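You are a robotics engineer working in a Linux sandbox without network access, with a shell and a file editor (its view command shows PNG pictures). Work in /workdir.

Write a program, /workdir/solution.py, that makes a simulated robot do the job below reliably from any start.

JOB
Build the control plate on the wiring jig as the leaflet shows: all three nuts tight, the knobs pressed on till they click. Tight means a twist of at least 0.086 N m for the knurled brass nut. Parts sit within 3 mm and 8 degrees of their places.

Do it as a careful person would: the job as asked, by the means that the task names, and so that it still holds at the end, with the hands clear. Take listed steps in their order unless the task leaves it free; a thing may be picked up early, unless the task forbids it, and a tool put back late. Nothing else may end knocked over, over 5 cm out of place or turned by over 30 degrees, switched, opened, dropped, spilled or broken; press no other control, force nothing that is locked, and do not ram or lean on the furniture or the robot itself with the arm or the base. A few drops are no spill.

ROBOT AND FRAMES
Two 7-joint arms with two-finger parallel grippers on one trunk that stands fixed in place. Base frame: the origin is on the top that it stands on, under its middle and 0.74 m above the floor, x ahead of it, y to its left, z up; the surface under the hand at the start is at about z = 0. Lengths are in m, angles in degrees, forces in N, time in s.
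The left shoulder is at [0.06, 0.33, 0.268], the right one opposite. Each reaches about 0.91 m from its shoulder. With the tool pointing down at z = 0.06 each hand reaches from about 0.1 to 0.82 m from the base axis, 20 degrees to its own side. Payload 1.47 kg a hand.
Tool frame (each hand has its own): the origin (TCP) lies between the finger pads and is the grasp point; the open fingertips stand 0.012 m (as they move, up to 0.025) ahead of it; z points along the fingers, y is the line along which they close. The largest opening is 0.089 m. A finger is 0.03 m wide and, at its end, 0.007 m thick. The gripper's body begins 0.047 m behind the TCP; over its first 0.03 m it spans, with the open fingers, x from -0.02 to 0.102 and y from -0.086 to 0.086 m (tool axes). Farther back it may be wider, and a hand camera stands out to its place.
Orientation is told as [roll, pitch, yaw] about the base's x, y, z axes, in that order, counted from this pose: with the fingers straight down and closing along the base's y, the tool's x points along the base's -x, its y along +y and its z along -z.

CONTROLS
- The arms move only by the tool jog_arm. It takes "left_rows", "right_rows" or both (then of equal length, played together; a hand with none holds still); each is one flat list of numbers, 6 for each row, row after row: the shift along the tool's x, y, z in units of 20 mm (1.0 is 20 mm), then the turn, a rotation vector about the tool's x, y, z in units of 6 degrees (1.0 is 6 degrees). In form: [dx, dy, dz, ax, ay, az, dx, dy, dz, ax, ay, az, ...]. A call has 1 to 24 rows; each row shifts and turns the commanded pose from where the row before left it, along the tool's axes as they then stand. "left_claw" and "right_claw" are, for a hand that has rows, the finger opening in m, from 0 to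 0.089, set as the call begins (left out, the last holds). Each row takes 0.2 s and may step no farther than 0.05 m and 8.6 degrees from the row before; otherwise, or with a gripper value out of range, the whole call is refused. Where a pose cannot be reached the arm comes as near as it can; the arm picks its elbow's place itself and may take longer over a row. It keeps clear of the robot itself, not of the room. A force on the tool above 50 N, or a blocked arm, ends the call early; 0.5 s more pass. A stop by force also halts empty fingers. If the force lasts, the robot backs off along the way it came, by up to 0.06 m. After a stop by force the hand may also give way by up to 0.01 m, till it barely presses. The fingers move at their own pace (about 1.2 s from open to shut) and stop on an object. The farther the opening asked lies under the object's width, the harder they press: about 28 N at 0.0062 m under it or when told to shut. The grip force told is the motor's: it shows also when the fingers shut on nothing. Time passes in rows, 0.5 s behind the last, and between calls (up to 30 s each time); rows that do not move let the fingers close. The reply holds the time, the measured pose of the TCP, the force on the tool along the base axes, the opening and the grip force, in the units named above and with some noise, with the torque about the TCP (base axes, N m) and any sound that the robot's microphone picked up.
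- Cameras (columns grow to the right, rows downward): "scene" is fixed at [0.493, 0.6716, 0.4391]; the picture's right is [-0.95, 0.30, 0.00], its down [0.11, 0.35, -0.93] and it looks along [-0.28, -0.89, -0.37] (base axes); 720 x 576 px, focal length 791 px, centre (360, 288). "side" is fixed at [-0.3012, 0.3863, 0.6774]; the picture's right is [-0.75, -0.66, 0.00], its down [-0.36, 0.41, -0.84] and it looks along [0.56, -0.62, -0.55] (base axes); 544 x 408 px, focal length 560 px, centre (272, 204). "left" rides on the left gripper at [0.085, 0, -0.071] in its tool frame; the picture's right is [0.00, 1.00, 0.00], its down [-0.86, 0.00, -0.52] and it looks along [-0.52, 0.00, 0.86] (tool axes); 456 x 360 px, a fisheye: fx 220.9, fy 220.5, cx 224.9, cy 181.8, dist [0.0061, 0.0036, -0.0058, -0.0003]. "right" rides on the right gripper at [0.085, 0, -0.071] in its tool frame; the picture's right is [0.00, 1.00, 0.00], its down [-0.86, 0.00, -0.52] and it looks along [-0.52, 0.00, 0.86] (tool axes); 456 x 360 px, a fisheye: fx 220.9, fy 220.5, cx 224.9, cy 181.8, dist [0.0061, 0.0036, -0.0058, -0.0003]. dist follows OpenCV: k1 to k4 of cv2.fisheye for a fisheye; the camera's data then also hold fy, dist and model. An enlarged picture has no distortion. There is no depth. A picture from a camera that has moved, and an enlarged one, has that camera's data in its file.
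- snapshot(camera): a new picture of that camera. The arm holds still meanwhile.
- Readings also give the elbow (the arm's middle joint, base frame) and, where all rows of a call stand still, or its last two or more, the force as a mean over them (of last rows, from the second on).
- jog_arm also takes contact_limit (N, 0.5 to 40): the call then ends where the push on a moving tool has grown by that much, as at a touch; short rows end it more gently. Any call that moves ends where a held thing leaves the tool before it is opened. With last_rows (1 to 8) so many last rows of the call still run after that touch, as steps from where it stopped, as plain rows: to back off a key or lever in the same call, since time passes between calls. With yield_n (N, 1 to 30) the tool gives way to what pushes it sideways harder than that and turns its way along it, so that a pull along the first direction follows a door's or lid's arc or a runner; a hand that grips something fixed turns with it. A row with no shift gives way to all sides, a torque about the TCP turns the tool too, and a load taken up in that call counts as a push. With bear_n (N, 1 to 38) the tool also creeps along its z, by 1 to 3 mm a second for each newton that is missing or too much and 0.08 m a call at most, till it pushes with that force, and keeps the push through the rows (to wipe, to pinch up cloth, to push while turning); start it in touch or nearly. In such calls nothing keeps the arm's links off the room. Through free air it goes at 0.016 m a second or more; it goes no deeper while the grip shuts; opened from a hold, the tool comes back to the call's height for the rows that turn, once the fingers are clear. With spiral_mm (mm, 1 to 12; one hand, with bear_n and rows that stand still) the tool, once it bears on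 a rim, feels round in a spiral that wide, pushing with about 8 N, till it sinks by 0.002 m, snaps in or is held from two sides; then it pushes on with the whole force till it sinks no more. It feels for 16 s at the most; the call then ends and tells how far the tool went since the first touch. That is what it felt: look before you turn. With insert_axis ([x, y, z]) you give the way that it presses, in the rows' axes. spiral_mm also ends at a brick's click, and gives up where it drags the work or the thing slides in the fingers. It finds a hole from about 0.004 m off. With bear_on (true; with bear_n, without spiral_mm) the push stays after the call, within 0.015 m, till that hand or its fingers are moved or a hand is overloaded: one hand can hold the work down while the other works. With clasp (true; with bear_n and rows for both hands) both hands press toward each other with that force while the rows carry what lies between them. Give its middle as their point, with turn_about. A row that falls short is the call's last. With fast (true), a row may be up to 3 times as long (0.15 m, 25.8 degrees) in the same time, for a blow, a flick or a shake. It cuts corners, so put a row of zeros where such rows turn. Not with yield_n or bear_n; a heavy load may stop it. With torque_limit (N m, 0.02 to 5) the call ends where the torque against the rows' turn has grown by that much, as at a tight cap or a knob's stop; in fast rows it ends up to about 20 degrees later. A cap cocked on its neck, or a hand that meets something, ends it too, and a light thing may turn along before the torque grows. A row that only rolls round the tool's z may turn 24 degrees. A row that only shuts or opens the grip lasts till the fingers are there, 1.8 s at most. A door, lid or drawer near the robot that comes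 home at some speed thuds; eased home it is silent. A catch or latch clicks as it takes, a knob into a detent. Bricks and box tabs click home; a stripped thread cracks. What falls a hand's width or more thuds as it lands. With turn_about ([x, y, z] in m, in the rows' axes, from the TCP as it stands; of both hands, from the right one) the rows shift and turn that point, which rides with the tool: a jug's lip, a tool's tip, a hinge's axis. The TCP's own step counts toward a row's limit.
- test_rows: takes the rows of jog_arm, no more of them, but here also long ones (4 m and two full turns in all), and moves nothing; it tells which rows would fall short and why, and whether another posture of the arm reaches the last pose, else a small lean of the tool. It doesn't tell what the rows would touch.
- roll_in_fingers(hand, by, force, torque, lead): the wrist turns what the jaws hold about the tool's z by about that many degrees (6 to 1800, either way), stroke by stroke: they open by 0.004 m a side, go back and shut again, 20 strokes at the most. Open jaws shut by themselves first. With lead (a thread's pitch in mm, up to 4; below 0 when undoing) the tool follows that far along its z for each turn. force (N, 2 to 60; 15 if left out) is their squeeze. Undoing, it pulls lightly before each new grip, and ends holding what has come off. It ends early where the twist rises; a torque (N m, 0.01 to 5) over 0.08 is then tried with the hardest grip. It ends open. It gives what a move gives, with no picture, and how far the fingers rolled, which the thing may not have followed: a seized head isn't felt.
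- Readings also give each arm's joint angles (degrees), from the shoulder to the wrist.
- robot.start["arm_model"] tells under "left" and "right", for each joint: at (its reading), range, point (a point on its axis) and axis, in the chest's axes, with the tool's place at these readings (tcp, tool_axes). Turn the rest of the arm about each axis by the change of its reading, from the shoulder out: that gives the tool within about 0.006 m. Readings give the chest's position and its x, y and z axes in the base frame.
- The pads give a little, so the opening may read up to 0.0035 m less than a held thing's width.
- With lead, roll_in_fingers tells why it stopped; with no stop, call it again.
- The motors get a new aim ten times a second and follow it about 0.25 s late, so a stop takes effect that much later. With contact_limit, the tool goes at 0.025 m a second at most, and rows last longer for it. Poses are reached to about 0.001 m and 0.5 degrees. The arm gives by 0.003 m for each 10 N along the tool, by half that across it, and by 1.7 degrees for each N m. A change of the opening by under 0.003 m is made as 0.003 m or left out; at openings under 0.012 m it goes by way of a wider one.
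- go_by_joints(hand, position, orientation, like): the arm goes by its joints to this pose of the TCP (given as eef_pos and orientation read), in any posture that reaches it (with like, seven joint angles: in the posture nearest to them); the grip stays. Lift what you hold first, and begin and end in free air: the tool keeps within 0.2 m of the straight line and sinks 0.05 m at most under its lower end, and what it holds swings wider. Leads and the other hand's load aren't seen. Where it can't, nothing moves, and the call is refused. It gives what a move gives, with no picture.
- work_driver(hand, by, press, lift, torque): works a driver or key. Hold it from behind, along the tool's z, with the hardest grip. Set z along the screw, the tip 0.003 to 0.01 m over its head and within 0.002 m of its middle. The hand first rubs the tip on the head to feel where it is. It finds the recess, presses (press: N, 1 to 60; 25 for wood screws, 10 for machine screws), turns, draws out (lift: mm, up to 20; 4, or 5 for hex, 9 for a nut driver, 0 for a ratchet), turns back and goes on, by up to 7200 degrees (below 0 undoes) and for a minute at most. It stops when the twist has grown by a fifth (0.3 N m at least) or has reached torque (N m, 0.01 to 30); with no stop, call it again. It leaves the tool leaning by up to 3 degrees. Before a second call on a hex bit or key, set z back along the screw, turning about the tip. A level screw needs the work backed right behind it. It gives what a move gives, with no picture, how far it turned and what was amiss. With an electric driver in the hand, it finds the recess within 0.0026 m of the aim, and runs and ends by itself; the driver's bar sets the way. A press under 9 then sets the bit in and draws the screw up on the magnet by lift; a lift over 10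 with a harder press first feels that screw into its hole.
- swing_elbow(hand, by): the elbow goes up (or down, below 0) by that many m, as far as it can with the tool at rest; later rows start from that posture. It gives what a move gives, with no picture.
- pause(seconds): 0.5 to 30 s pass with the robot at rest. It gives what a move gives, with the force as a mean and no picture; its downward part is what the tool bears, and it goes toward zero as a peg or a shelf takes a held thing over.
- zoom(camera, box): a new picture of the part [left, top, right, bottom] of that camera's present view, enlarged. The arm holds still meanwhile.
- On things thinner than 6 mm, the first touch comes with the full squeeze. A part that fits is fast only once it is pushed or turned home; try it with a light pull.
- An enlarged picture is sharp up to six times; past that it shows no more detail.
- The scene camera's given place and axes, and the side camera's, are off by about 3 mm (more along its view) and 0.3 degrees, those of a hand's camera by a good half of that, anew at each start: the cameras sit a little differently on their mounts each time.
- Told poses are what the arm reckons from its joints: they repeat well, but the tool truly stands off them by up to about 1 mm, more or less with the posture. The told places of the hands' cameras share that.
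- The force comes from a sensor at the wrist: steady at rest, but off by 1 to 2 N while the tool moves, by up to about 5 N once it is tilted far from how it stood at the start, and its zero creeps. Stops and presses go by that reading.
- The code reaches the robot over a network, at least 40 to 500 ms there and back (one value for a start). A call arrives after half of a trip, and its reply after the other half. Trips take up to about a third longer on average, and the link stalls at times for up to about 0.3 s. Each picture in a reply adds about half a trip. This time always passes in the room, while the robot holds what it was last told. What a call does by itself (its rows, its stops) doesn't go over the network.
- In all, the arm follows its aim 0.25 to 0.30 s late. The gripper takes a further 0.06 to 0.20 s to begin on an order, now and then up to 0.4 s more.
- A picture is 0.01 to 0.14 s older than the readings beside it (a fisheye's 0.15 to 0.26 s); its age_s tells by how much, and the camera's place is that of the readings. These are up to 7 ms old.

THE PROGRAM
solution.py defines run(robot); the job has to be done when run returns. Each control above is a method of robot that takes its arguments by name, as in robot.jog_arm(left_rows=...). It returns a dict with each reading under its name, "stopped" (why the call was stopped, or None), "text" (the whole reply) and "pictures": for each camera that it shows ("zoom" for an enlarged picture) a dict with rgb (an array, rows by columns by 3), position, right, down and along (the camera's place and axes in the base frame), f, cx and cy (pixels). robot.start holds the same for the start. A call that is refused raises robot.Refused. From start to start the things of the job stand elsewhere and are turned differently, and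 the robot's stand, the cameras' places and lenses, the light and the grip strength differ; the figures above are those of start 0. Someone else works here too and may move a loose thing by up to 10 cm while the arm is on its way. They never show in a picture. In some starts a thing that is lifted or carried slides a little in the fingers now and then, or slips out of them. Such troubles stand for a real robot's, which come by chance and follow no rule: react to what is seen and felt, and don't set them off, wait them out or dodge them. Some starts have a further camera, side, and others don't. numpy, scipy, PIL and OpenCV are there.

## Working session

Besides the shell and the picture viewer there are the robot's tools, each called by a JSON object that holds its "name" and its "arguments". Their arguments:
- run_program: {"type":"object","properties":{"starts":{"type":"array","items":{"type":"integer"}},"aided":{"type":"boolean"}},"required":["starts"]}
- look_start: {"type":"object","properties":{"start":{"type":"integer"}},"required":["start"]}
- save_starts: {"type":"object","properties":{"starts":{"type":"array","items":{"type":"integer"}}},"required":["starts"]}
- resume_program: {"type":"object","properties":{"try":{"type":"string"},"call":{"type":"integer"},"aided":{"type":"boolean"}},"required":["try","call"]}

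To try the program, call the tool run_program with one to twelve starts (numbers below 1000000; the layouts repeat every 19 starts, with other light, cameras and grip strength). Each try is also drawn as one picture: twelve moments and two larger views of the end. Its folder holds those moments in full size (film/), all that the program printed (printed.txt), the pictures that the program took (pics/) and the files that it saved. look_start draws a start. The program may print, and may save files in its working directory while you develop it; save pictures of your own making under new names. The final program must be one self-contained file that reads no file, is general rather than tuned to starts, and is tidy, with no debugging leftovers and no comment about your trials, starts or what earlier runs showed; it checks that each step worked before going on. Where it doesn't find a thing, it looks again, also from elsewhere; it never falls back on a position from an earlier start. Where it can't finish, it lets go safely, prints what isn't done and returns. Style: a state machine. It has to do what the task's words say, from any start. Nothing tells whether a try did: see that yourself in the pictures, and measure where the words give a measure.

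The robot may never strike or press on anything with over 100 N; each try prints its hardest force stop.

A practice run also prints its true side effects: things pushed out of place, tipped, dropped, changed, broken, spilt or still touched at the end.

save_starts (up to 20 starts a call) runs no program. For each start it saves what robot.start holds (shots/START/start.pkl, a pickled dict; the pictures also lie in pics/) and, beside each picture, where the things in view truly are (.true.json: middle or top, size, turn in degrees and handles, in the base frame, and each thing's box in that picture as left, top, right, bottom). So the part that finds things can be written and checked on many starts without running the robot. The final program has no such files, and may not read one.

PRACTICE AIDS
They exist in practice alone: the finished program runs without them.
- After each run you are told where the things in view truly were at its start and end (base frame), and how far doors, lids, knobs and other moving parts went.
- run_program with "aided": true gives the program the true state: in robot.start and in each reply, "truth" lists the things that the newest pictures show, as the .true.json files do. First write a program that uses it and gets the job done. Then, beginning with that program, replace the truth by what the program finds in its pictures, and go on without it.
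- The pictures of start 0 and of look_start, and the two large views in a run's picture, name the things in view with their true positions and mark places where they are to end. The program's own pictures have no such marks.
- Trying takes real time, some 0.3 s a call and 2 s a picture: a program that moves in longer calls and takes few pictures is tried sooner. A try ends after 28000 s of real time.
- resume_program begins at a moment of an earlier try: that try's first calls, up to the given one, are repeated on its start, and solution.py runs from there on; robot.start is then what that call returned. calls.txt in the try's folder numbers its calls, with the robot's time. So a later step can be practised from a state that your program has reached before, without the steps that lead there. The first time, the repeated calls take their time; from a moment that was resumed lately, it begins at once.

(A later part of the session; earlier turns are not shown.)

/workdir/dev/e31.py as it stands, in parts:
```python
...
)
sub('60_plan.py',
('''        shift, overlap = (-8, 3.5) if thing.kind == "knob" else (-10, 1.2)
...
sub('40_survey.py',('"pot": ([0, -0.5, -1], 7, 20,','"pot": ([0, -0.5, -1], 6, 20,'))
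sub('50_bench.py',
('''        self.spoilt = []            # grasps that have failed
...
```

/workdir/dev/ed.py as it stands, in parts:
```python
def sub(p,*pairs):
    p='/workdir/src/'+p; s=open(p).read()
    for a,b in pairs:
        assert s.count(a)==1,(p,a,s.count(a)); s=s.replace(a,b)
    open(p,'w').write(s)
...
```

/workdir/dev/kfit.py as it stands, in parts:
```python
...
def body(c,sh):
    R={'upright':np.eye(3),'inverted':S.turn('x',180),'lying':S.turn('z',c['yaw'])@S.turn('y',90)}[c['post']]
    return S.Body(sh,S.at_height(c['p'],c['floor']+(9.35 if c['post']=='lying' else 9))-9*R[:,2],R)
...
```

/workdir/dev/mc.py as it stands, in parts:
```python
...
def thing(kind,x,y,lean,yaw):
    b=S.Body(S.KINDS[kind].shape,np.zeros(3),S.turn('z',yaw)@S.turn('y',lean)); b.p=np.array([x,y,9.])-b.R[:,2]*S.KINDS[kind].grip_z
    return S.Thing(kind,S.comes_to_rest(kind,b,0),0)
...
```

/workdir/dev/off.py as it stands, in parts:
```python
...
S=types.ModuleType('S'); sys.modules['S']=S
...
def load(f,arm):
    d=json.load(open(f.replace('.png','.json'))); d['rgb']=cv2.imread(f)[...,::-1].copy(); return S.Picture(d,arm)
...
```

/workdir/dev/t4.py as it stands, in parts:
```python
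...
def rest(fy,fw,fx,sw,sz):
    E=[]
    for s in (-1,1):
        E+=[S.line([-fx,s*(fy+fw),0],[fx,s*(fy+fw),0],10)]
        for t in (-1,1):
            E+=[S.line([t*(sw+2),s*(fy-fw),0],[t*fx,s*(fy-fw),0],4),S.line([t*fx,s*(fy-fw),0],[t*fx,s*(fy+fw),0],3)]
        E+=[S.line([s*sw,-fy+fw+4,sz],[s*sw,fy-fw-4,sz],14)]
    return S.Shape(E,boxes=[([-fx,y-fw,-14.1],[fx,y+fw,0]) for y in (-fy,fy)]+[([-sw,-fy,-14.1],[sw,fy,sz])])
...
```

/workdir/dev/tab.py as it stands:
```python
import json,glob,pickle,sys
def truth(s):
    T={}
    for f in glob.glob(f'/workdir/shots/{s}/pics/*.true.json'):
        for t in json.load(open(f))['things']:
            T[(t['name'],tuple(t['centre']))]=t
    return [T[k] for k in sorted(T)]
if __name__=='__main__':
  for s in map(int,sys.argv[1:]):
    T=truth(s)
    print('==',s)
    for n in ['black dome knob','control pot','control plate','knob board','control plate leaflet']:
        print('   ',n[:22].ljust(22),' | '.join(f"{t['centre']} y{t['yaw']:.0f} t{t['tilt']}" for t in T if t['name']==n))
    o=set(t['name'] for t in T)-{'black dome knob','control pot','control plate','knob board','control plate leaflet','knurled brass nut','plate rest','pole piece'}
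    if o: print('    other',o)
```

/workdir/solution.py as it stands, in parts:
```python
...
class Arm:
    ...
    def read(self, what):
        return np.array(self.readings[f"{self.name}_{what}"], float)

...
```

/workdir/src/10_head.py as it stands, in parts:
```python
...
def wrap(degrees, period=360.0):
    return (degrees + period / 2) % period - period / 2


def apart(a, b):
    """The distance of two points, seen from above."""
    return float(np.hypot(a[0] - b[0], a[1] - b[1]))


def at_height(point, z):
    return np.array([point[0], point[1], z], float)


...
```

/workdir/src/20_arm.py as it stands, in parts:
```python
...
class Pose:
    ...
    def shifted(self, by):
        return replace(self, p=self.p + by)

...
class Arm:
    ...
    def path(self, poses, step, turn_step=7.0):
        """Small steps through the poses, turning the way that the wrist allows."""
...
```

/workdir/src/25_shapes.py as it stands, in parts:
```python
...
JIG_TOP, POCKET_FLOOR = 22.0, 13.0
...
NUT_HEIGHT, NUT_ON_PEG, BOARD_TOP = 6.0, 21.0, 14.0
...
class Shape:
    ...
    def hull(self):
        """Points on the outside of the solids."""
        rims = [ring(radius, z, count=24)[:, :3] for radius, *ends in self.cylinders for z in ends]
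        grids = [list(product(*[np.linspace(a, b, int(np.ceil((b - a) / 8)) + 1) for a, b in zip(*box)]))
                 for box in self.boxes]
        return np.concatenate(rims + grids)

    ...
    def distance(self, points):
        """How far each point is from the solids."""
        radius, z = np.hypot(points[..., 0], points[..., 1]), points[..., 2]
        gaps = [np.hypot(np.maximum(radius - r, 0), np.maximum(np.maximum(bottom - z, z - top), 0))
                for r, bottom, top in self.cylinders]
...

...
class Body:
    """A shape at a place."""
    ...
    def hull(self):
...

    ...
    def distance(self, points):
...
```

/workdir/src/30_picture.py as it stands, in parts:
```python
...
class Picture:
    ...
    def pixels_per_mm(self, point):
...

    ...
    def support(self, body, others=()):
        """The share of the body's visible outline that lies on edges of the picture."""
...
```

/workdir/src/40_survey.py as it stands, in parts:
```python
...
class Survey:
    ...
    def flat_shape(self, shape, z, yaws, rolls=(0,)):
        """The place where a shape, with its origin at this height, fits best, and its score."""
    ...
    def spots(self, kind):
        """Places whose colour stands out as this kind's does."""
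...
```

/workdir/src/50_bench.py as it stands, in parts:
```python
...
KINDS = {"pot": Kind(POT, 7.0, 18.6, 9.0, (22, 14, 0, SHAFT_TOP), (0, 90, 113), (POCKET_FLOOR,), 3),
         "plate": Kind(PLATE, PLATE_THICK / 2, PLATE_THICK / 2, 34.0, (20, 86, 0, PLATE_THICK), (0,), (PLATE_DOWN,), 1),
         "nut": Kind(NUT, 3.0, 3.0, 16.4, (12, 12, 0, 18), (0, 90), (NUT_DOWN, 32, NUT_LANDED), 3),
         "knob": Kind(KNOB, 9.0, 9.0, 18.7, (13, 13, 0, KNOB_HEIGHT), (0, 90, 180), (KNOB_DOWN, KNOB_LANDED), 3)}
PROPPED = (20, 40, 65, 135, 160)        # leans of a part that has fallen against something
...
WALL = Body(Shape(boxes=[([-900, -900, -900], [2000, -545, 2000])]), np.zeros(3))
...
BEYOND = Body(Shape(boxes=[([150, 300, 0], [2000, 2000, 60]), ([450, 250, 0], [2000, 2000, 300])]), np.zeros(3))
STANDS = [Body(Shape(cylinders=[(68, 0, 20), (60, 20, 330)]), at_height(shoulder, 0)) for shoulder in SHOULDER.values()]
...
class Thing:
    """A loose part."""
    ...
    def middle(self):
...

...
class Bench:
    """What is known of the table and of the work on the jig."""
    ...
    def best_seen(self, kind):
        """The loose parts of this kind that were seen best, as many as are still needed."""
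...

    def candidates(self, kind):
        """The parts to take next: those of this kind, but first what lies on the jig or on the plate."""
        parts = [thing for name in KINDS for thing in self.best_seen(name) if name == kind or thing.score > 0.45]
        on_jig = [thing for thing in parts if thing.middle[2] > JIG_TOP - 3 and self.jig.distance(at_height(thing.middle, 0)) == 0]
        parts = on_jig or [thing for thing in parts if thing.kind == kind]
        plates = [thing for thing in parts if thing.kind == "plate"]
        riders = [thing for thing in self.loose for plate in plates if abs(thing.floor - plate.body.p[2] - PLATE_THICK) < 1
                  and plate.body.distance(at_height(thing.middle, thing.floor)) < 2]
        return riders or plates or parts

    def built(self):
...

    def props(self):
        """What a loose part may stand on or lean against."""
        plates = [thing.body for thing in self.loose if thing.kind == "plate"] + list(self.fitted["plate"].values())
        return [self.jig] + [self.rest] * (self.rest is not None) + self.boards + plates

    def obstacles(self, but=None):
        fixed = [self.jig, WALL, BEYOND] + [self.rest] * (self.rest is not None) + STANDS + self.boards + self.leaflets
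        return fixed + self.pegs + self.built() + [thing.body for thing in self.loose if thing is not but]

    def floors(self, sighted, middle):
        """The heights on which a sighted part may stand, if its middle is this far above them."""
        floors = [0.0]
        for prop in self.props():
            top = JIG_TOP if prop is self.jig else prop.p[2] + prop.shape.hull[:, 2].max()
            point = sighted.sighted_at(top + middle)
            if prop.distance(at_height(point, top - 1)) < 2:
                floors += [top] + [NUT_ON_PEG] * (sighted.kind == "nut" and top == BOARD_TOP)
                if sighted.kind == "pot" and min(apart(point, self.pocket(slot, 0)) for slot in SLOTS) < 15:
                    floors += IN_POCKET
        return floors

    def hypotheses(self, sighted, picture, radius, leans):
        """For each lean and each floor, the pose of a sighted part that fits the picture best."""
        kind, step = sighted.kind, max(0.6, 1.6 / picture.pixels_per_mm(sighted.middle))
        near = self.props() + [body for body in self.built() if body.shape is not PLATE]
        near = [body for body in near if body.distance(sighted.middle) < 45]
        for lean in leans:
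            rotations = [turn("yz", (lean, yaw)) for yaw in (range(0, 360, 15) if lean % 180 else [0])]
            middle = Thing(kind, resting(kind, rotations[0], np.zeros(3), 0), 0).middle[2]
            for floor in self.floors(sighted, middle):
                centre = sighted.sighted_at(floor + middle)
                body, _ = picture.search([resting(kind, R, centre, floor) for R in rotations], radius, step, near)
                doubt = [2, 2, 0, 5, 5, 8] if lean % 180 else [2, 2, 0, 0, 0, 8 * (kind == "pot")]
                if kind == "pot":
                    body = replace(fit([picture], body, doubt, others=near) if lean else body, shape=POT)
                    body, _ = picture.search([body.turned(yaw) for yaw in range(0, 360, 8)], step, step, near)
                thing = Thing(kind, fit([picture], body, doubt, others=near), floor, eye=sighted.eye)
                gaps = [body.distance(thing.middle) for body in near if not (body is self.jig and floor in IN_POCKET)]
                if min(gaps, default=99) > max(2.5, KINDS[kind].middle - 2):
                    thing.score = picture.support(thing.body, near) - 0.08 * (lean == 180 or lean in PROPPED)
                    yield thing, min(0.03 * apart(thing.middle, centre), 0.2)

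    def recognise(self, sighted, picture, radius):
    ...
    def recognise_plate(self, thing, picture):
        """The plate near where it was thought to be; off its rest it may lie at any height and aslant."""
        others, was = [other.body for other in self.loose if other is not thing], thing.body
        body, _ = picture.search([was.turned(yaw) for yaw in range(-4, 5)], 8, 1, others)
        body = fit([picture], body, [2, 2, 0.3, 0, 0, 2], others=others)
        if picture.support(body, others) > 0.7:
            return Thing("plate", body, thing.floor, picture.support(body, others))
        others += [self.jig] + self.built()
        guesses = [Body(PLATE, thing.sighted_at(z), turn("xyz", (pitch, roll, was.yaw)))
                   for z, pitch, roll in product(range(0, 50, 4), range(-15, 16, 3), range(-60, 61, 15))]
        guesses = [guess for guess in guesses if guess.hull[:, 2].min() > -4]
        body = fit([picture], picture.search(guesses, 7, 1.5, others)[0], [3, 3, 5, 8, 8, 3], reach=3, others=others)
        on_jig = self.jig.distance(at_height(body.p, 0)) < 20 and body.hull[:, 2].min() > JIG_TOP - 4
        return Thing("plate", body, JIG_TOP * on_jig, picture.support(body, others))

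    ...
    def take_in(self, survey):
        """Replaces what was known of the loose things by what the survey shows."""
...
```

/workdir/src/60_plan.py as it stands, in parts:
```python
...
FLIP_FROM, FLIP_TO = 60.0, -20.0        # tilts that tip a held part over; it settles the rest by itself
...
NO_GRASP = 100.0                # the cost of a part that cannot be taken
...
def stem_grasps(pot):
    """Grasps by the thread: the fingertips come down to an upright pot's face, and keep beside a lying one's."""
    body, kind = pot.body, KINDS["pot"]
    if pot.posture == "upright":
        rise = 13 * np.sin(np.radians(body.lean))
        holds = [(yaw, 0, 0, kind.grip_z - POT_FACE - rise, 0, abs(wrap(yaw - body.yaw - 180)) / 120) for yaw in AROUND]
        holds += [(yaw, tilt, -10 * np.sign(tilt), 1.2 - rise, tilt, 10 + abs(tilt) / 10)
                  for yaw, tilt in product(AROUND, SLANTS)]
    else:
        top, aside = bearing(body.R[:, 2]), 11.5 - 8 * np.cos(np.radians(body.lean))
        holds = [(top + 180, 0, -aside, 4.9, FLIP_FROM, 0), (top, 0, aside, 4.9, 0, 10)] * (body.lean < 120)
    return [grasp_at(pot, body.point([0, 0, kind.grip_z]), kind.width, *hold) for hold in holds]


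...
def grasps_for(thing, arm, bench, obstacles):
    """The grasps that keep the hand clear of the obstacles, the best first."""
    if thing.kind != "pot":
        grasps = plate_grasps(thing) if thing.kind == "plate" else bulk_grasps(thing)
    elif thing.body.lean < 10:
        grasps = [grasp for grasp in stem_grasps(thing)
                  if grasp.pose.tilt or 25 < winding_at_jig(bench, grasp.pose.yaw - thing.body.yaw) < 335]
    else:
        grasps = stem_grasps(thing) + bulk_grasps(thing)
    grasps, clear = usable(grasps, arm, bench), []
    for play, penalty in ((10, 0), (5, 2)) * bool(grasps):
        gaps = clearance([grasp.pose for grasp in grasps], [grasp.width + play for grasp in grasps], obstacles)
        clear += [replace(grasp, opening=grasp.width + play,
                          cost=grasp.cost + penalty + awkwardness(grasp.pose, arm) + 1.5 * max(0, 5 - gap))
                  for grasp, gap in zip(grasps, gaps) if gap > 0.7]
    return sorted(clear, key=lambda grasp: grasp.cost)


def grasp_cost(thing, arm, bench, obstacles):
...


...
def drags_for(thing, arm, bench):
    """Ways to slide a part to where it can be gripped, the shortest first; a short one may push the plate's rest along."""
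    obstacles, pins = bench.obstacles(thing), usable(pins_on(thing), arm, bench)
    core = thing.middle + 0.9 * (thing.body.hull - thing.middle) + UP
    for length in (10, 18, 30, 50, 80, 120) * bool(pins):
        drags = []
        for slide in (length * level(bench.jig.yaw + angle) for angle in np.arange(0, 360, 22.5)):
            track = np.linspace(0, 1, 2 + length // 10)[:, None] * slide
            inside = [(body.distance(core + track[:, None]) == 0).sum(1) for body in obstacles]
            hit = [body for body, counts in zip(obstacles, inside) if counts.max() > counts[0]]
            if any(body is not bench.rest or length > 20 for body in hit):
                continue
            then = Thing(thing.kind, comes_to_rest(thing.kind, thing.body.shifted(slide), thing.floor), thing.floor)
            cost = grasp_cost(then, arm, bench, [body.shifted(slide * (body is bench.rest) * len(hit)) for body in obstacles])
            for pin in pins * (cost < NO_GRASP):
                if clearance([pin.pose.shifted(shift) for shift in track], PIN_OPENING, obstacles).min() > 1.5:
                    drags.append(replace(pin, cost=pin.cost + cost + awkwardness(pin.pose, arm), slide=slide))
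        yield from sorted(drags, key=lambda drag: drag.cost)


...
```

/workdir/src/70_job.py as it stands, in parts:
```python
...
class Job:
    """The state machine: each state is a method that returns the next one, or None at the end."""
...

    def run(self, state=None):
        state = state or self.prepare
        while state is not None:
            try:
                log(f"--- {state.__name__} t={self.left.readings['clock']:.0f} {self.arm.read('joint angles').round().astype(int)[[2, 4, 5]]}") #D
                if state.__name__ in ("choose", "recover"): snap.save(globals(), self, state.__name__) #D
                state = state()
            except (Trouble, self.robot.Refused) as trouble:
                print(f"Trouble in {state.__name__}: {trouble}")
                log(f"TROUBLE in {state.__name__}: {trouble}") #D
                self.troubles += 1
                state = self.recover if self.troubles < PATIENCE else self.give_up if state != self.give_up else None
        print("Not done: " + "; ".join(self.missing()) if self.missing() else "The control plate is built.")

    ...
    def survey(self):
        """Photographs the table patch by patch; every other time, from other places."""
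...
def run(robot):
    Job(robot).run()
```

```bash
cd /workdir && ls dev exp && cat dev/off.py dev/mc.py dev/t3.py dev/rs.py dev/snap.py dev/lint.py exp/drops.py; nproc; ls runs | tail -30
```

```text
dev:
__pycache__
e27.py
e28.py
e29.py
e30.py
e31.py
ed.py
idx.py
kfit.py
kin.py
kn.py
krec.py
lg.py
lg2.sh
lib0.py
lint.py
m_jig.py
m_pot.py
m_rest.py
mc.py
meas.py
mont.py
off.py
raw.py
replay.py
rs.py
shim.py
snap.py
src_030
sv.py
t1.py
t2.py
t3.py
t4.py
tab.py
topdown.py
vv.py
zm.py

exp:
common.py
drops.py
e1.py
e2.py
e3.py
e4.py
e5.py
p1.py
resume.py
x1.py
x2.py
"""Offline helpers (development only)."""
import sys,json,glob,cv2,numpy as np,types
sys.path.insert(0,'/workdir'); sys.path.insert(0,'/workdir/dev')
from mont import mont
S=types.ModuleType('S'); sys.modules['S']=S
exec(compile(''.join(open(f).read() for f in sorted(glob.glob('/workdir/src/*.py'))),'src','exec'),S.__dict__)
np.set_printoptions(precision=2,suppress=True,linewidth=160)
class FakeArm:
    def __init__(s,opening=89,mount=None): s.opening=opening; s.mount=np.zeros(6) if mount is None else np.array(mount,float); s.name='left'; s.camera_place=np.array([85,0,-69.9]); s.camera_axes=np.array([[0.0, 1.0, 0.0], [-0.8553, 0.0, -0.5183], [-0.5183, 0.0, 0.8553]])
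def load(f,arm):
    d=json.load(open(f.replace('.png','.json'))); d['rgb']=cv2.imread(f)[...,::-1].copy(); return S.Picture(d,arm)
def draw(pic,*bodies,others=()):
    im=pic.rgb[...,::-1].copy()
    for b in bodies:
        P,u,n=pic.outline(b,others)
        for a in u: cv2.circle(im,(int(a[0]*16),int(a[1]*16)),14,(0,255,0),-1,cv2.LINE_AA,4)
    return im
from off import *
import time
class A(S.Arm):
    def __init__(s): s.name='left'; s.shoulder=S.SHOULDER['left']
    pose=S.Pose(np.array([300,0,108.]),120)
B=S.Bench(); B.jig=S.Body(S.JIG,np.array([255,-69,22.]),S.turn('z',180)); B.rest=S.Body(S.REST,np.array([346,-90,14.1]),S.turn('z',-2))
B.boards=[S.Body(S.Shape(boxes=[([-74,-55,0],[74,55,14])]),np.array([323,-301,0.]),S.turn('z',28))]
B.leaflets=[S.Body(S.Shape(boxes=[([0,-222,-200],[150,222,305])]),np.array([450,-21,0.]),S.turn('y',25))]
for k in S.SLOTS: B.fitted['pot'][k]=B.place('pot',k)
B.fitted['plate'][0]=B.place('plate',0)
rng=np.random.default_rng(0); arm=A()
def thing(kind,x,y,lean,yaw):
    b=S.Body(S.KINDS[kind].shape,np.zeros(3),S.turn('z',yaw)@S.turn('y',lean)); b.p=np.array([x,y,9.])-b.R[:,2]*S.KINDS[kind].grip_z
    return S.Thing(kind,S.comes_to_rest(kind,b,0),0)
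g=S.grasps_for(thing('knob',306,-67.7,90,-155),arm,B); print(len(g),g[:1])
for kind,lean in (('knob',0),('knob',90),('nut',0),('pot',0),('pot',90)):
    bad=[];n=0;t=time.time()
    while n<120:
        x,y=rng.uniform(180,450),rng.uniform(-260,60); T=thing(kind,x,y,lean,rng.uniform(0,360))
        pts=T.body.point(np.concatenate([S.ring(r,z)[:,:3] for r,*e in T.body.shape.cylinders for z in e]))
        d=min(o.distance(pts).min() for o in B.obstacles())
        if not 0.1<d<20: continue
        n+=1
        if not S.grasps_for(T,arm,B): bad.append((round(x),round(y)))
    print(kind,lean,len(bad),'of',n,bad[:14],round((time.time()-t)/n,2))
import sys,time; sys.path.insert(0,'/workdir/dev')
from sv import *
import snap,re
def surveys(run):
    """index of the first zoom and the end time of each survey"""
    calls=[l.split() for l in open(f'/workdir/runs/{run}/calls.txt') if l[0].isdigit()]
    zt=[float(c[1]) for c in calls if c[3]=='zoom']; out=[]
    L=open(f'/workdir/runs/{run}/log.txt').read()
    for a,b in re.findall(r'--- survey t=(\d+).*\n(?:[^-].*\n)*--- (?:take_stock|calibrate) t=(\d+)',L):
        out.append((int(np.searchsorted(zt,int(a)+1.0)),int(a),int(b)))
    return out
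if __name__=='__main__':
    print(surveys(sys.argv[1]))
"""rs.py RUN TIME [exp.py] : builds a solution.py that goes on from the snapshot nearest to that time"""
import sys,os; sys.path.insert(0,'/workdir/dev'); import snap
f=snap.find(sys.argv[1],float(sys.argv[2])); t=float(f.split('state_')[1][:-4])
calls=[l.split() for l in open(f'/workdir/runs/{sys.argv[1]}/calls.txt') if l[0].isdigit()]
n=min((c for c in calls if c[3] not in('zoom','test_rows')),key=lambda c:abs(float(c[1])-t))
body=open(sys.argv[3]).read() if len(sys.argv)>3 else 'def go_on(job,state): job.run(getattr(job,state))\n'
open('/workdir/exp/resume.py','w').write(f'\n\n{body}\ndef run(robot):\n    go_on(*snap.load(globals(),robot,{f!r}))\n')
os.system('/workdir/build.sh exp/resume.py'); print('snapshot',t,'call',n)
"""Snapshots of the Job for resume_program (development only)."""
import pickle,gzip,glob
class P(pickle.Pickler):
    def persistent_id(s,o):
        if o is s.robot: return 'robot'
        return s.names.get(id(o))
class U(pickle.Unpickler):
    def persistent_load(s,n): return s.robot if n=='robot' else s.G[n]
def save(G,job,state):
    pics=job.left.readings.pop('pictures',None); survey,job.last_survey=job.last_survey,None
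    with gzip.open(f"state_{job.left.readings['clock']:07.1f}.pkl",'wb',1) as f:
        p=P(f); p.robot=job.robot; p.names={id(v):k for k,v in G.items() if (isinstance(v,type) and v.__module__==G['__name__']) or isinstance(v,(G['Shape'],G['Body']))}
        p.dump((job,state))
    job.last_survey=survey
def load(G,robot,f):
    u=U(gzip.open(f)); u.G=G; u.robot=robot; job,state=u.load()
    if robot is not None: job.left.readings.update({k:v for k,v in robot.start.items() if k!='pictures'})
    job.bench.__dict__.setdefault('spoilt',[]); job.bench.__dict__.setdefault('sought',[])
    return job,state
def find(run,t):
    return min(glob.glob(f'/workdir/runs/{run}/state_*.pkl'),key=lambda f:abs(float(f.split('state_')[1][:-4])-t))
"""undefined / unused names, roughly"""
import ast,builtins,sys,re
src=open('/workdir/solution.py').read(); t=ast.parse(src)
defined=set(dir(builtins)); used={}
for n in ast.walk(t):
    if isinstance(n,(ast.FunctionDef,ast.ClassDef)): defined.add(n.name)
    elif isinstance(n,ast.arg): defined.add(n.arg)
    elif isinstance(n,ast.alias): defined.add((n.asname or n.name).split('.')[0])
    elif isinstance(n,ast.ExceptHandler) and n.name: defined.add(n.name)
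    elif isinstance(n,ast.Name):
        if isinstance(n.ctx,ast.Store): defined.add(n.id)
        else: used.setdefault(n.id,n.lineno)
print('undefined',[(k,v) for k,v in used.items() if k not in defined])
print('once',[k for k in defined-set(dir(builtins)) if len(re.findall(r'\b'+k+r'\b',src))==1])
attrs={n.attr for n in ast.walk(t) if isinstance(n,ast.Attribute) and isinstance(n.ctx,ast.Load) and isinstance(n.value,ast.Name) and n.value.id in('self','arm','bench','picture','thing','kind','grasp')}
st={n.attr for n in ast.walk(t) if isinstance(n,ast.Attribute) and isinstance(n.ctx,ast.Store)}
print('attrs',attrs-st-defined); print('long',[i+1 for i,l in enumerate(src.split('\n')) if len(l)>125 and not l.endswith('#D')])


DROPS.update(pot=0.5, plate=0.4, nut=0.5, knob=0.5)
2
022_start1
022_start12
022_start15
022_start5
022_start9
023_start9
024_start9
025_start11
025_start14
025_start17
025_start2
025_start3
025_start4
025_start7
025_start8
026_start11
027_start11
028_start11
029_start11
030_start10
030_start13
030_start14
030_start16
030_start18
030_start2
030_start3
030_start4
030_start6
030_start7
031_start6
```

```bash
cd /workdir && cat dev/ed.py dev/sv.py dev/t1.py && cat > final.sh <<'E'
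#!/bin/sh
# the self-contained build: no debug lines
cd /workdir; cat $(ls src/*.py | grep -v 15_debug) | grep -v '#D$' | python3 -c "
import sys,re
s=sys.stdin.read(); s=re.sub(r'\n{4,}','\n\n\n',s); sys.stdout.write(s)" > solution.py; python3 -m py_compile solution.py; python3 dev/lint.py
E
chmod +x final.sh
python3 - <<'E'
import re
f='/workdir/src/70_job.py'; s=open(f).read()
s=s.replace('''    def run(self, state=None):
        state = state or self.prepare
''','''    def run(self, state):
''').replace('''    Job(robot).run()''','''    job = Job(robot)
    job.run(job.prepare)''')
open(f,'w').write(s)
f='/workdir/dev/snap.py'; s=open(f).read()
s=s.replace("    return job,state\ndef find","    job.__dict__.setdefault('shaken',False)\n    return job,state\ndef find")
open(f,'w').write(s)
E
./final.sh; wc solution.py
```

```text
def sub(p,*pairs):
    p='/workdir/src/'+p; s=open(p).read()
    for a,b in pairs:
        assert s.count(a)==1,(p,a,s.count(a)); s=s.replace(a,b)
    open(p,'w').write(s)
def between(p,a,b,new):
    p='/workdir/src/'+p; s=open(p).read(); i=s.index(a); j=s.index(b,i) if b else len(s); open(p,'w').write(s[:i]+new+s[j:])
"""sv.py RUN:first_zoom_index ... : survey mosaics"""
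import sys; sys.path.insert(0,'/workdir/dev')
from off import *
def survey(run,i,mount=None):
    F=sorted(glob.glob(glob.glob(f'/workdir/runs/{run}')[0]+'/pics/*_zoom.png'),key=lambda f:int(f.split('/')[-1].split('_')[0])); arm=FakeArm(0,mount)
    M=[m for m,_ in S.survey_poses(False)]
    return S.Survey(list(zip(M,[load(f,arm) for f in F[i:i+len(M)]])))
def mosaic(sv):
    whole=np.zeros(S.MAP_SIZE+(3,),np.float32)
    for p,w,logs,shown in sv.patches(0): whole[w][shown]=np.exp(logs[shown])-10
    return np.clip(255*(np.clip(whole[...,::-1],0,255)/255)**.75,0,255).astype(np.uint8)[::-1,::-1].copy()
if __name__=='__main__':
    ims=[mosaic(survey(a.split(':')[0],int(a.split(':')[1]))) for a in sys.argv[1:]]
    if len(ims)%2 and len(ims)>1: ims.append(ims[0]*0)
    im=np.vstack([np.hstack(ims[i:i+2]) for i in range(0,len(ims),2)]); k=.75 if len(ims)>1 else 1
    cv2.imwrite('view/m1.png',cv2.resize(im,None,fx=k,fy=k,interpolation=cv2.INTER_AREA))
import sys,time; sys.path.insert(0,'/workdir/dev')
from sv import *
import snap
for run,t,i,k in (('025_start17',160,22,'pot'),('029_start11',1002,9,'nut')):
    job,_=snap.load(vars(S),None,snap.find(run,t)); b=job.bench
    sv=survey(run,i,job.left.mount); t0=time.time(); b.take_in(sv)
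    for t in b.loose: print(t.kind,t.posture,t.middle,round(t.body.yaw),round(t.score,2))
    print(time.time()-t0)
undefined []
once ['fit_knob', 'fit_plate', 'fit_nut', 'fit_pot']
attrs set()
long [986, 1091, 1106, 1146, 1339, 1456, 1596, 1873]
 1942 12249 98926 solution.py
```

```bash
cd /workdir && ls runs; ls shots | head -30; ls shots/0 shots/0/pics; head -c 1500 shots/0/pics/*scene*.true.json; ls runs/030_start4 | head -30
```

```text
002_start0
003_start0
004_start0
005_start0
006_start0
007_start0
008_start13
009_start0
010_start0
011_start0
012_start0
013_start0
014_start0
015_start0
016_start0
017_start0
018_start1
018_start11
018_start12
018_start13
018_start15
018_start2
018_start3
018_start4
018_start6
018_start9
019_start1
019_start12
020_start0
020_start5
021_start0
022_start0
022_start1
022_start12
022_start15
022_start5
022_start9
023_start9
024_start9
025_start11
025_start14
025_start17
025_start2
025_start3
025_start4
025_start7
025_start8
026_start11
027_start11
028_start11
029_start11
030_start10
030_start13
030_start14
030_start16
030_start18
030_start2
030_start3
030_start4
030_start6
030_start7
031_start6
0
1
10
11
12
13
14
15
16
17
18
2
3
4
5
6
7
8
9
shots/0:
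pics
start.pkl

shots/0/pics:
000_left.json
000_left.png
000_left.true.json
000_right.json
000_right.png
000_right.true.json
000_scene.json
000_scene.png
000_scene.true.json
000_side.json
000_side.png
000_side.true.json
{"time_s": 0.0, "things": [{"name": "control pot", "centre": [0.162, -0.144, 0.017], "size": [0.024, 0.034, 0.034], "yaw": 150.0, "tilt": 0, "foot_top_z": [0.0, 0.034], "box": [411, 325, 431, 355]}, {"name": "control pot", "centre": [0.438, 0.035, 0.017], "size": [0.024, 0.034, 0.034], "yaw": 178.0, "tilt": 0, "foot_top_z": [0.0, 0.034], "box": [201, 439, 227, 481]}, {"name": "control pot", "centre": [0.362, 0.151, 0.017], "size": [0.024, 0.034, 0.034], "yaw": 81.0, "tilt": 0, "foot_top_z": [0.0, 0.034], "box": [305, 500, 347, 544]}, {"name": "control plate", "centre": [0.387, -0.115, 0.015], "size": [0.166, 0.034, 0.002], "yaw": -85.0, "tilt": 0, "foot_top_z": [0.014, 0.017], "box": [213, 347, 274, 416]}, {"name": "knurled brass nut", "centre": [0.18, -0.25, 0.024], "size": [0.017, 0.016, 0.006], "yaw": 91.0, "tilt": 0, "foot_top_z": [0.021, 0.027], "box": [373, 300, 385, 308]}, {"name": "black dome knob", "centre": [0.416, -0.124, 0.009], "size": [0.019, 0.018, 0.018], "yaw": -134.0, "tilt": 0, "foot_top_z": [0.0, 0.018], "box": [206, 374, 224, 395]}, {"name": "knurled brass nut", "centre": [0.229, -0.249, 0.024], "size": [0.017, 0.016, 0.006], "yaw": 91.0, "tilt": 0, "foot_top_z": [0.021, 0.027], "box": [337, 304, 350, 313]}, {"name": "black dome knob", "centre": [0.46, -0.348, 0.009], "size": [0.019, 0.018, 0.018], "yaw": -23.0, "tilt": 0, "foot_top_z": [0.0, 0.018], "box": [152, 305, 167, 321]}, {"name": "knurled brass nut", "centre": [0.279, -0.249, 0.024], "size": [0.0calls.txt
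film
film.png
log.txt
pics
printed.txt
solution.py
state_00071.2.pkl
state_00102.1.pkl
state_00155.7.pkl
state_00200.9.pkl
state_00222.5.pkl
state_00273.7.pkl
state_00328.9.pkl
state_00349.9.pkl
state_00399.9.pkl
state_00454.3.pkl
state_00475.5.pkl
state_00532.2.pkl
state_00604.2.pkl
state_00659.7.pkl
state_00723.6.pkl
state_00789.4.pkl
state_00856.9.pkl
state_00906.2.pkl
state_00971.4.pkl
state_01037.2.pkl
state_01102.7.pkl
state_01154.7.pkl
state_01216.2.pkl
```

```bash
cd /workdir && cat > dev/t5.py <<'E'
"""t5.py RUN... : take_in on the first survey of each run, against the true start"""
import sys,time,os; sys.path.insert(0,'/workdir/dev')
from t3 import *
S.log=lambda *a:None
def truth(n):
    T={}
    for f in glob.glob(f'/workdir/shots/{n%19}/pics/*.true.json'):
        for t in json.load(open(f))['things']: T[(t['name'],tuple(t['centre']))]=t
    return list(T.values())
for run in sys.argv[1:]:
    n=int(run.split('start')[1]); snaps=sorted(glob.glob(f'/workdir/runs/{run}/state_*.pkl'))
    if snaps:
        job,_=snap.load(vars(S),None,snaps[0]); mount,jig=job.left.mount,job.bench.jig
    else: mount=jig=None
    sv=survey(run,0,mount); b=S.Bench(); t0=time.time()
    b.jig=jig or sv.flat_shape(S.JIG,22,range(160,201,2))[0]
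    b.take_in(sv); dt=time.time()-t0; T=truth(n); out=[]
    for kind in S.KINDS:
        tr=[t for t in T if kind in t['name'].split()[-1]]
        best=b.best_seen(kind)
        for t in tr:
            c=1000*np.array(t['centre']); d=[S.apart(c,x.middle) for x in best]
            if not d or min(d)>(8 if kind=='pot' else 4): out.append(f"MISS {kind} {c} tilt {t['tilt']}")
            else:
                x=best[int(np.argmin(d))]
                if abs(x.body.lean-t['tilt'])>12 or abs(x.body.hull[:,2].min()-1000*t['foot_top_z'][0])>2.5 or x.score<.55: out.append(f"{kind} {c} tilt {t['tilt']} foot {t['foot_top_z'][0]}: lean {x.body.lean:.0f} floor {x.floor:.0f} s{x.score:.2f}")
        extra=[x for x in b.loose if x.kind==kind and x not in best]
        if extra: out.append(f"extra {kind} "+str([(x.middle.round().tolist(),round(x.score,2)) for x in extra]))
    pl=b.best_seen('plate')[0]
    print(run,f'{dt:.0f}s rest off {S.apart(b.rest.p,pl.middle):.1f} {S.wrap(b.rest.yaw-pl.body.yaw,180):.1f} first:',[x.kind for x in b.candidates('pot')]); [print('   ',o) for o in out]; sys.stdout.flush()
E
(python3 dev/t5.py 022_start0 022_start1 022_start12 022_start15 022_start5 022_start9 025_start11 025_start14 025_start17 025_start8 > /tmp/a.txt 2>&1 &) ; python3 dev/t5.py 030_start2 030_start3 030_start4 030_start6 030_start7 030_start10 030_start13 030_start16 030_start18 2>&1; sleep 20; cat /tmp/a.txt
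```

```text
Traceback (most recent call last):
  File "/workdir/dev/t5.py", line 17, in <module>
    b.take_in(sv); dt=time.time()-t0; T=truth(n); out=[]
    ~~~~~~~~~^^^^
  File "src", line 1164, in take_in
  File "src", line 1178, in note
  File "src", line 1074, in recognise
  File "src", line 1059, in hypotheses
  File "src", line 1046, in floors
TypeError: can't multiply sequence by non-int of type 'numpy.bool'
Traceback (most recent call last):
  File "/workdir/dev/t5.py", line 17, in <module>
    b.take_in(sv); dt=time.time()-t0; T=truth(n); out=[]
    ~~~~~~~~~^^^^
  File "src", line 1164, in take_in
  File "src", line 1178, in note
  File "src", line 1074, in recognise
  File "src", line 1059, in hypotheses
  File "src", line 1046, in floors
TypeError: can't multiply sequence by non-int of type 'numpy.bool'
```

```bash
cd /workdir && python3 - <<'E'
import sys; sys.path.insert(0,'dev')
from ed import *
sub('50_bench.py',
('''        return [self.jig] + [self.rest] * (self.rest is not None) + self.boards + plates
''','''        return self.fixtures() + plates
'''),
('''    def props(self):''','''    def fixtures(self):
        return [body for body in (self.jig, self.rest, *self.boards) if body is not None]

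    def props(self):'''),
('''        fixed = [self.jig, WALL, BEYOND] + [self.rest] * (self.rest is not None) + STANDS + self.boards + self.leaflets
        return fixed + self.pegs + self.built() + [thing.body for thing in self.loose if thing is not but]
''','''        loose = [thing.body for thing in self.loose if thing is not but]
        return self.fixtures() + [WALL, BEYOND] + STANDS + self.leaflets + self.pegs + self.built() + loose
'''),
('''                floors += [top] + [NUT_ON_PEG] * (sighted.kind == "nut" and top == BOARD_TOP)
''','''                floors += [top, NUT_ON_PEG] if sighted.kind == "nut" and top == BOARD_TOP else [top]
'''),
('''        return Thing("plate", body, JIG_TOP * on_jig, picture.support(body, others))''','''        return Thing("plate", body, JIG_TOP if on_jig else 0.0, picture.support(body, others))'''),
('''        on_jig = [thing for thing in parts if thing.middle[2] > JIG_TOP - 3 and self.jig.distance(at_height(thing.middle, 0)) == 0]
''','''        on_jig = [thing for thing in parts
                  if thing.middle[2] > JIG_TOP - 3 and self.jig.distance(at_height(thing.middle, 1)) == 0]
'''),
)
sub('60_plan.py',
('''        holds = [(top + 180, 0, -aside, 4.9, FLIP_FROM, 0), (top, 0, aside, 4.9, 0, 10)] * (body.lean < 120)
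''','''        holds = [(top + 180, 0, -aside, 4.9, FLIP_FROM, 0), (top, 0, aside, 4.9, 0, 10)] if body.lean < 120 else []
'''),
('''    for play, penalty in ((10, 0), (5, 2)) * bool(grasps):
''','''    for play, penalty in ((10, 0), (5, 2)) if grasps else ():
'''),
('''    for length in (10, 18, 30, 50, 80, 120) * bool(pins):
''','''    for length in (10, 18, 30, 50, 80, 120) if pins else ():
'''),
('''            cost = grasp_cost(then, arm, bench, [body.shifted(slide * (body is bench.rest) * len(hit)) for body in obstacles])
            for pin in pins * (cost < NO_GRASP):
''','''            cost = grasp_cost(then, arm, bench, [body.shifted(slide) if hit and body is bench.rest else body
                                                 for body in obstacles])
            for pin in pins if cost < NO_GRASP else ():
'''),
)
E
(python3 dev/t5.py 022_start0 022_start1 022_start12 022_start15 022_start5 022_start9 025_start11 025_start14 025_start17 025_start8 > /tmp/a.txt 2>&1 &) ; python3 dev/t5.py 030_start2 030_start3 030_start4 030_start6 030_start7 030_start10 030_start13 030_start16 030_start18 2>&1; sleep 20; cat /tmp/a.txt
```

```text
030_start2 7s rest off 0.0 0.0 first: ['pot', 'pot', 'pot']
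    nut [ 210. -218.   24.] tilt 0 foot 0.021: lean 0 floor 14 s0.88
    nut [ 254. -242.   24.] tilt 0 foot 0.021: lean 0 floor 14 s0.86
    nut [ 297. -266.   24.] tilt 0 foot 0.021: lean 0 floor 14 s0.94
    knob [422.  11.   9.] tilt 90 foot -0.003: lean 85 floor 0 s0.81
030_start3 9s rest off 0.0 0.0 first: ['pot', 'pot', 'pot']
    extra pot [([436.0, -92.0, 7.0], 0.35)]
    MISS nut [ 296. -284.   24.] tilt 0
    MISS nut [ 346. -283.   24.] tilt 0
    MISS nut [ 396. -282.   24.] tilt 0
    knob [376.  64.   9.] tilt 0 foot 0.0: lean 19 floor 0 s0.69
030_start4 8s rest off 0.0 0.0 first: ['pot', 'pot', 'pot']
    nut [ 324. -253.   24.] tilt 0 foot 0.021: lean 0 floor 14 s0.91
    nut [ 368. -278.   24.] tilt 0 foot 0.021: lean 0 floor 14 s0.95
030_start6 8s rest off 0.0 0.0 first: ['pot', 'pot', 'pot']
    nut [ 302. -305.   24.] tilt 0 foot 0.021: lean 0 floor 14 s0.96
    nut [ 347. -284.   24.] tilt 0 foot 0.021: lean 0 floor 14 s0.92
    nut [ 392. -263.   24.] tilt 0 foot 0.021: lean 0 floor 14 s0.95
030_start7 9s rest off 0.0 0.0 first: ['pot', 'pot', 'pot']
    MISS nut [ 208. -360.   24.] tilt 0
    MISS nut [ 258. -360.   24.] tilt 0
    MISS nut [ 308. -360.   24.] tilt 0
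030_start10 9s rest off 0.0 0.0 first: ['pot', 'pot', 'pot']
    extra pot [([415.0, 35.0, 7.0], 0.34)]
    nut [ 264. -273.   24.] tilt 0 foot 0.021: lean 0 floor 14 s0.94
    MISS nut [ 314. -271.   24.] tilt 0
    MISS nut [ 364. -270.   24.] tilt 0
030_start13 8s rest off 0.0 0.0 first: ['pot', 'pot', 'pot']
    extra pot [([318.0, 2.0, 7.0], 0.33)]
    nut [ 257. -226.   24.] tilt 0 foot 0.021: lean 0 floor 14 s0.92
    nut [ 303. -245.   24.] tilt 0 foot 0.021: lean 0 floor 14 s0.91
    nut [ 350. -263.   24.] tilt 0 foot 0.021: lean 0 floor 14 s0.90
030_start16 9s rest off 0.0 0.0 first: ['pot', 'pot', 'pot']
    nut [ 336. -250.   24.] tilt 0 foot 0.021: lean 0 floor 14 s0.95
    nut [ 380. -273.   24.] tilt 0 foot 0.021: lean 0 floor 14 s0.92
    MISS nut [ 424. -296.   24.] tilt 0
030_start18 8s rest off 0.0 0.0 first: ['pot', 'pot', 'pot']
    nut [ 168. -239.   24.] tilt 0 foot 0.021: lean 0 floor 14 s0.95
    nut [ 218. -236.   24.] tilt 0 foot 0.021: lean 0 floor 14 s0.94
    nut [ 268. -234.   24.] tilt 0 foot 0.021: lean 0 floor 14 s0.93
022_start0 8s rest off 0.0 0.0 first: ['pot', 'pot', 'pot']
    extra pot [([394.0, -185.0, 7.0], 0.35)]
    nut [ 180. -250.   24.] tilt 0 foot 0.021: lean 0 floor 14 s0.95
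    MISS nut [ 229. -249.   24.] tilt 0
    MISS nut [ 279. -249.   24.] tilt 0
    knob [ 460. -348.    9.] tilt 0 foot 0.0: lean 89 floor 0 s0.69
    MISS knob [180. -89.   9.] tilt 0
022_start1 8s rest off 0.0 0.0 first: ['pot', 'pot', 'pot']
    MISS nut [ 178. -247.   24.] tilt 0
    nut [ 228. -250.   24.] tilt 0 foot 0.021: lean 0 floor 14 s0.84
    nut [ 278. -252.   24.] tilt 0 foot 0.021: lean 0 floor 14 s0.87
    knob [428.  36.   9.] tilt 180 foot 0.0: lean 0 floor 0 s0.83
022_start12 8s rest off 0.0 0.0 first: ['pot', 'pot', 'pot']
    nut [ 265. -302.   24.] tilt 0 foot 0.021: lean 0 floor 14 s0.91
    nut [ 309. -279.   24.] tilt 0 foot 0.021: lean 0 floor 14 s0.94
    nut [ 353. -256.   24.] tilt 0 foot 0.021: lean 0 floor 14 s0.95
    knob [306. -69.   9.] tilt 90 foot -0.003: lean 0 floor 0 s0.61
    knob [ 271. -245.    9.] tilt 90 foot -0.003: lean 89 floor 0 s0.81
022_start15 9s rest off 0.0 0.0 first: ['pot', 'pot', 'pot']
    nut [ 217. -306.   24.] tilt 0 foot 0.021: lean 0 floor 14 s0.94
    MISS nut [ 267. -303.   24.] tilt 0
    MISS nut [ 317. -300.   24.] tilt 0
    MISS knob [ 124. -217.    9.] tilt 0
022_start5 9s rest off 0.0 0.0 first: ['pot', 'pot', 'pot']
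    extra pot [([389.0, 51.0, 7.0], 0.33)]
    nut [ 318. -285.   24.] tilt 0 foot 0.021: lean 0 floor 14 s0.88
    MISS nut [ 368. -282.   24.] tilt 0
    nut [ 418. -280.   24.] tilt 0 foot 0.021: lean 0 floor 14 s0.82
022_start9 10s rest off 0.0 0.0 first: ['pot', 'pot', 'pot']
    extra pot [([378.0, -206.0, 7.0], 0.34)]
    nut [ 336. -373.   24.] tilt 0 foot 0.021: lean 0 floor 14 s0.71
    MISS nut [ 386. -377.   24.] tilt 0
    nut [ 436. -380.   24.] tilt 0 foot 0.021: lean 0 floor 14 s0.68
    MISS knob [ 419. -441.   23.] tilt 0
    knob [ 326. -282.    9.] tilt 0 foot 0.0: lean 19 floor 0 s0.76
    knob [ 238. -410.    9.] tilt 0 foot 0.0: lean 88 floor 0 s0.69
025_start11 8s rest off 0.0 0.0 first: ['pot', 'pot', 'pot']
    extra pot [([338.0, 7.0, 7.0], 0.35)]
    nut [ 226. -271.   24.] tilt 0 foot 0.021: lean 0 floor 14 s0.94
    nut [ 276. -271.   24.] tilt 0 foot 0.021: lean 0 floor 14 s0.94
    nut [ 326. -271.   24.] tilt 0 foot 0.021: lean 0 floor 14 s0.91
025_start14 8s rest off 0.0 0.0 first: ['pot', 'pot', 'pot']
    nut [ 230. -295.   24.] tilt 0 foot 0.021: lean 0 floor 14 s0.96
    nut [ 279. -292.   24.] tilt 0 foot 0.021: lean 0 floor 14 s0.90
    nut [ 329. -288.   24.] tilt 0 foot 0.021: lean 0 floor 14 s0.96
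    knob [ 499. -182.    9.] tilt 90 foot -0.003: lean 84 floor 0 s0.73
025_start17 8s rest off 0.0 0.0 first: ['pot', 'pot', 'pot']
    extra pot [([427.0, 21.0, 7.0], 0.35)]
    nut [ 367. -208.   24.] tilt 0 foot 0.021: lean 0 floor 14 s0.91
    MISS nut [ 416. -214.   24.] tilt 0
    MISS nut [ 466. -220.   24.] tilt 0
025_start8 9s rest off 0.0 0.0 first: ['pot', 'pot', 'pot']
    nut [ 332. -265.   24.] tilt 0 foot 0.021: lean 0 floor 14 s0.93
    MISS nut [ 381. -274.   24.] tilt 0
    MISS nut [ 431. -283.   24.] tilt 0
```

```bash
cd /workdir && python3 - <<'E'
import sys; sys.path.insert(0,'dev')
from ed import *
sub('50_bench.py',
('''                    thing.score = picture.support(thing.body, near) - 0.08 * (lean == 180 or lean in PROPPED)
                    yield thing, min(0.03 * apart(thing.middle, centre), 0.2)
''','''                    rare = lean == 180 or lean in PROPPED or kind == "nut" and floor == BOARD_TOP
                    thing.score = picture.support(thing.body, near)
                    yield thing, min(0.03 * apart(thing.middle, centre), 0.2) + 0.1 * rare
'''))
s=open('dev/t5.py').read()
s=s.replace('''out.append(f"MISS {kind} {c} tilt {t['tilt']}")''','''out.append(f"MISS {kind} {c} tilt {t['tilt']} nearest {min(d,default=-1):.1f}")''').replace("abs(x.body.hull[:,2].min()-1000*t['foot_top_z'][0])>2.5","abs(x.body.hull[:,2].min()-max(0,1000*t['foot_top_z'][0]))>2.5")
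open('dev/t5.py','w').write(s)
E
(python3 dev/t5.py 022_start0 022_start1 022_start12 022_start15 022_start5 022_start9 025_start11 025_start14 025_start17 025_start8 > /tmp/a.txt 2>&1 &) ; python3 dev/t5.py 030_start2 030_start3 030_start4 030_start6 030_start7 030_start10 030_start13 030_start16 030_start18 2>&1; sleep 20; cat /tmp/a.txt
```

```text
030_start2 8s rest off 0.0 0.0 first: ['pot', 'pot', 'pot']
    nut [ 297. -266.   24.] tilt 0 foot 0.021: lean 0 floor 14 s0.94
030_start3 9s rest off 0.0 0.0 first: ['pot', 'pot', 'pot']
    extra pot [([436.0, -92.0, 7.0], 0.35)]
    MISS nut [ 296. -284.   24.] tilt 0 nearest 4.5
    knob [376.  64.   9.] tilt 0 foot 0.0: lean 19 floor 0 s0.77
030_start4 8s rest off 0.0 0.0 first: ['pot', 'pot', 'pot']
    nut [ 324. -253.   24.] tilt 0 foot 0.021: lean 0 floor 14 s0.91
030_start6 8s rest off 0.0 0.0 first: ['pot', 'pot', 'pot']
    nut [ 347. -284.   24.] tilt 0 foot 0.021: lean 0 floor 14 s0.92
030_start7 9s rest off 0.0 0.0 first: ['pot', 'pot', 'pot']
    MISS nut [ 258. -360.   24.] tilt 0 nearest 4.4
030_start10 9s rest off 0.0 0.0 first: ['pot', 'pot', 'pot']
    extra pot [([415.0, 35.0, 7.0], 0.34)]
    nut [ 264. -273.   24.] tilt 0 foot 0.021: lean 0 floor 14 s0.94
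    MISS nut [ 314. -271.   24.] tilt 0 nearest 4.2
030_start13 8s rest off 0.0 0.0 first: ['pot', 'pot', 'pot']
    extra pot [([318.0, 2.0, 7.0], 0.33)]
030_start16 8s rest off 0.0 0.0 first: ['pot', 'pot', 'pot']
    nut [ 336. -250.   24.] tilt 0 foot 0.021: lean 0 floor 14 s0.95
030_start18 8s rest off 0.0 0.0 first: ['pot', 'pot', 'pot']
    nut [ 218. -236.   24.] tilt 0 foot 0.021: lean 0 floor 14 s0.94
022_start0 9s rest off 0.0 0.0 first: ['pot', 'pot', 'pot']
    extra pot [([394.0, -185.0, 7.0], 0.35)]
    nut [ 180. -250.   24.] tilt 0 foot 0.021: lean 0 floor 14 s0.95
    MISS nut [ 229. -249.   24.] tilt 0 nearest 4.0
    MISS nut [ 279. -249.   24.] tilt 0 nearest 4.4
    knob [ 460. -348.    9.] tilt 0 foot 0.0: lean 89 floor 0 s0.69
    MISS knob [180. -89.   9.] tilt 0 nearest 5.0
022_start1 8s rest off 0.0 0.0 first: ['pot', 'pot', 'pot']
    knob [428.  36.   9.] tilt 180 foot 0.0: lean 0 floor 0 s0.83
022_start12 8s rest off 0.0 0.0 first: ['pot', 'pot', 'pot']
    nut [ 309. -279.   24.] tilt 0 foot 0.021: lean 0 floor 14 s0.94
    nut [ 353. -256.   24.] tilt 0 foot 0.021: lean 0 floor 14 s0.95
    knob [306. -69.   9.] tilt 90 foot -0.003: lean 0 floor 0 s0.61
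022_start15 9s rest off 0.0 0.0 first: ['pot', 'pot', 'pot']
    MISS nut [ 217. -306.   24.] tilt 0 nearest 4.3
    MISS knob [ 124. -217.    9.] tilt 0 nearest 4.3
022_start5 9s rest off 0.0 0.0 first: ['pot', 'pot', 'pot']
    extra pot [([389.0, 51.0, 7.0], 0.33)]
022_start9 10s rest off 0.0 0.0 first: ['pot', 'pot', 'pot']
    extra pot [([378.0, -206.0, 7.0], 0.34)]
    MISS nut [ 336. -373.   24.] tilt 0 nearest 7.1
    MISS nut [ 386. -377.   24.] tilt 0 nearest 6.8
    MISS nut [ 436. -380.   24.] tilt 0 nearest 6.6
    MISS knob [ 419. -441.   23.] tilt 0 nearest 4.3
    knob [ 326. -282.    9.] tilt 0 foot 0.0: lean 19 floor 0 s0.84
    knob [ 238. -410.    9.] tilt 0 foot 0.0: lean 88 floor 0 s0.69
025_start11 8s rest off 0.0 0.0 first: ['pot', 'pot', 'pot']
    extra pot [([338.0, 7.0, 7.0], 0.35)]
    nut [ 326. -271.   24.] tilt 0 foot 0.021: lean 0 floor 14 s0.91
025_start14 7s rest off 0.0 0.0 first: ['pot', 'pot', 'pot']
    extra pot [([410.0, -13.0, 37.0], 0.34), ([414.0, -149.0, 37.0], 0.33)]
025_start17 8s rest off 0.0 0.0 first: ['pot', 'pot', 'pot']
    extra pot [([427.0, 21.0, 7.0], 0.35)]
025_start8 8s rest off 0.0 0.0 first: ['pot', 'pot', 'pot']
    nut [ 332. -265.   24.] tilt 0 foot 0.021: lean 0 floor 14 s0.93
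    MISS nut [ 381. -274.   24.] tilt 0 nearest 4.7
    MISS nut [ 431. -283.   24.] tilt 0 nearest 4.7
```

```bash
cd /workdir && cat > dev/t6.py <<'E'
import sys,time,os; sys.path.insert(0,'/workdir/dev')
from t3 import *
S.log=lambda *a:None
run,kind=sys.argv[1:3]
snaps=sorted(glob.glob(f'/workdir/runs/{run}/state_*.pkl'))
job,_=snap.load(vars(S),None,snaps[0]); sv=survey(run,0,job.left.mount); b=S.Bench(); b.jig=job.bench.jig
b.take_in(sv)
for st,point,pic in sv.spots(kind)[:4]:
    spot=S.Thing(kind,S.Body(S.KINDS[kind].shape,point-S.KINDS[kind].middle*S.UP),0.0,eye=pic.eye)
    print('spot',point,round(st,2),pic.eye,pic.pixels_per_mm(point))
    for t,pen in b.hypotheses(spot,pic,7,S.KINDS[kind].leans+S.PROPPED): print('   ',round(t.body.lean),t.floor,t.middle,round(t.score,2),round(pen,2))
E
python3 dev/t6.py 030_start10 nut | grep -v "^    [1-9]"
```

```text
spot [ 364. -272.   24.] 1.68 [ 343.56 -111.49  403.16] 1.7389333833465535
    0 14.0 [ 364.14 -274.32   17.  ] 0.92 0.12
    0 21.0 [ 363.73 -271.41   24.  ] 0.88 0.02
spot [ 264. -274.   24.] 1.61 [ 268.93 -151.71  403.53] 1.5578295201799555
    0 14.0 [ 263.7  -276.16   17.  ] 0.94 0.11
    0 21.0 [ 263.82 -273.96   24.  ] 0.83 0.01
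spot [ 314. -273.   24.] 1.49 [ 268.93 -151.71  403.53] 1.490161043675295
    0 14.0 [ 314.62 -275.12   17.  ] 0.95 0.11
    0 21.0 [ 313.8  -272.91   24.  ] 0.83 0.01
```

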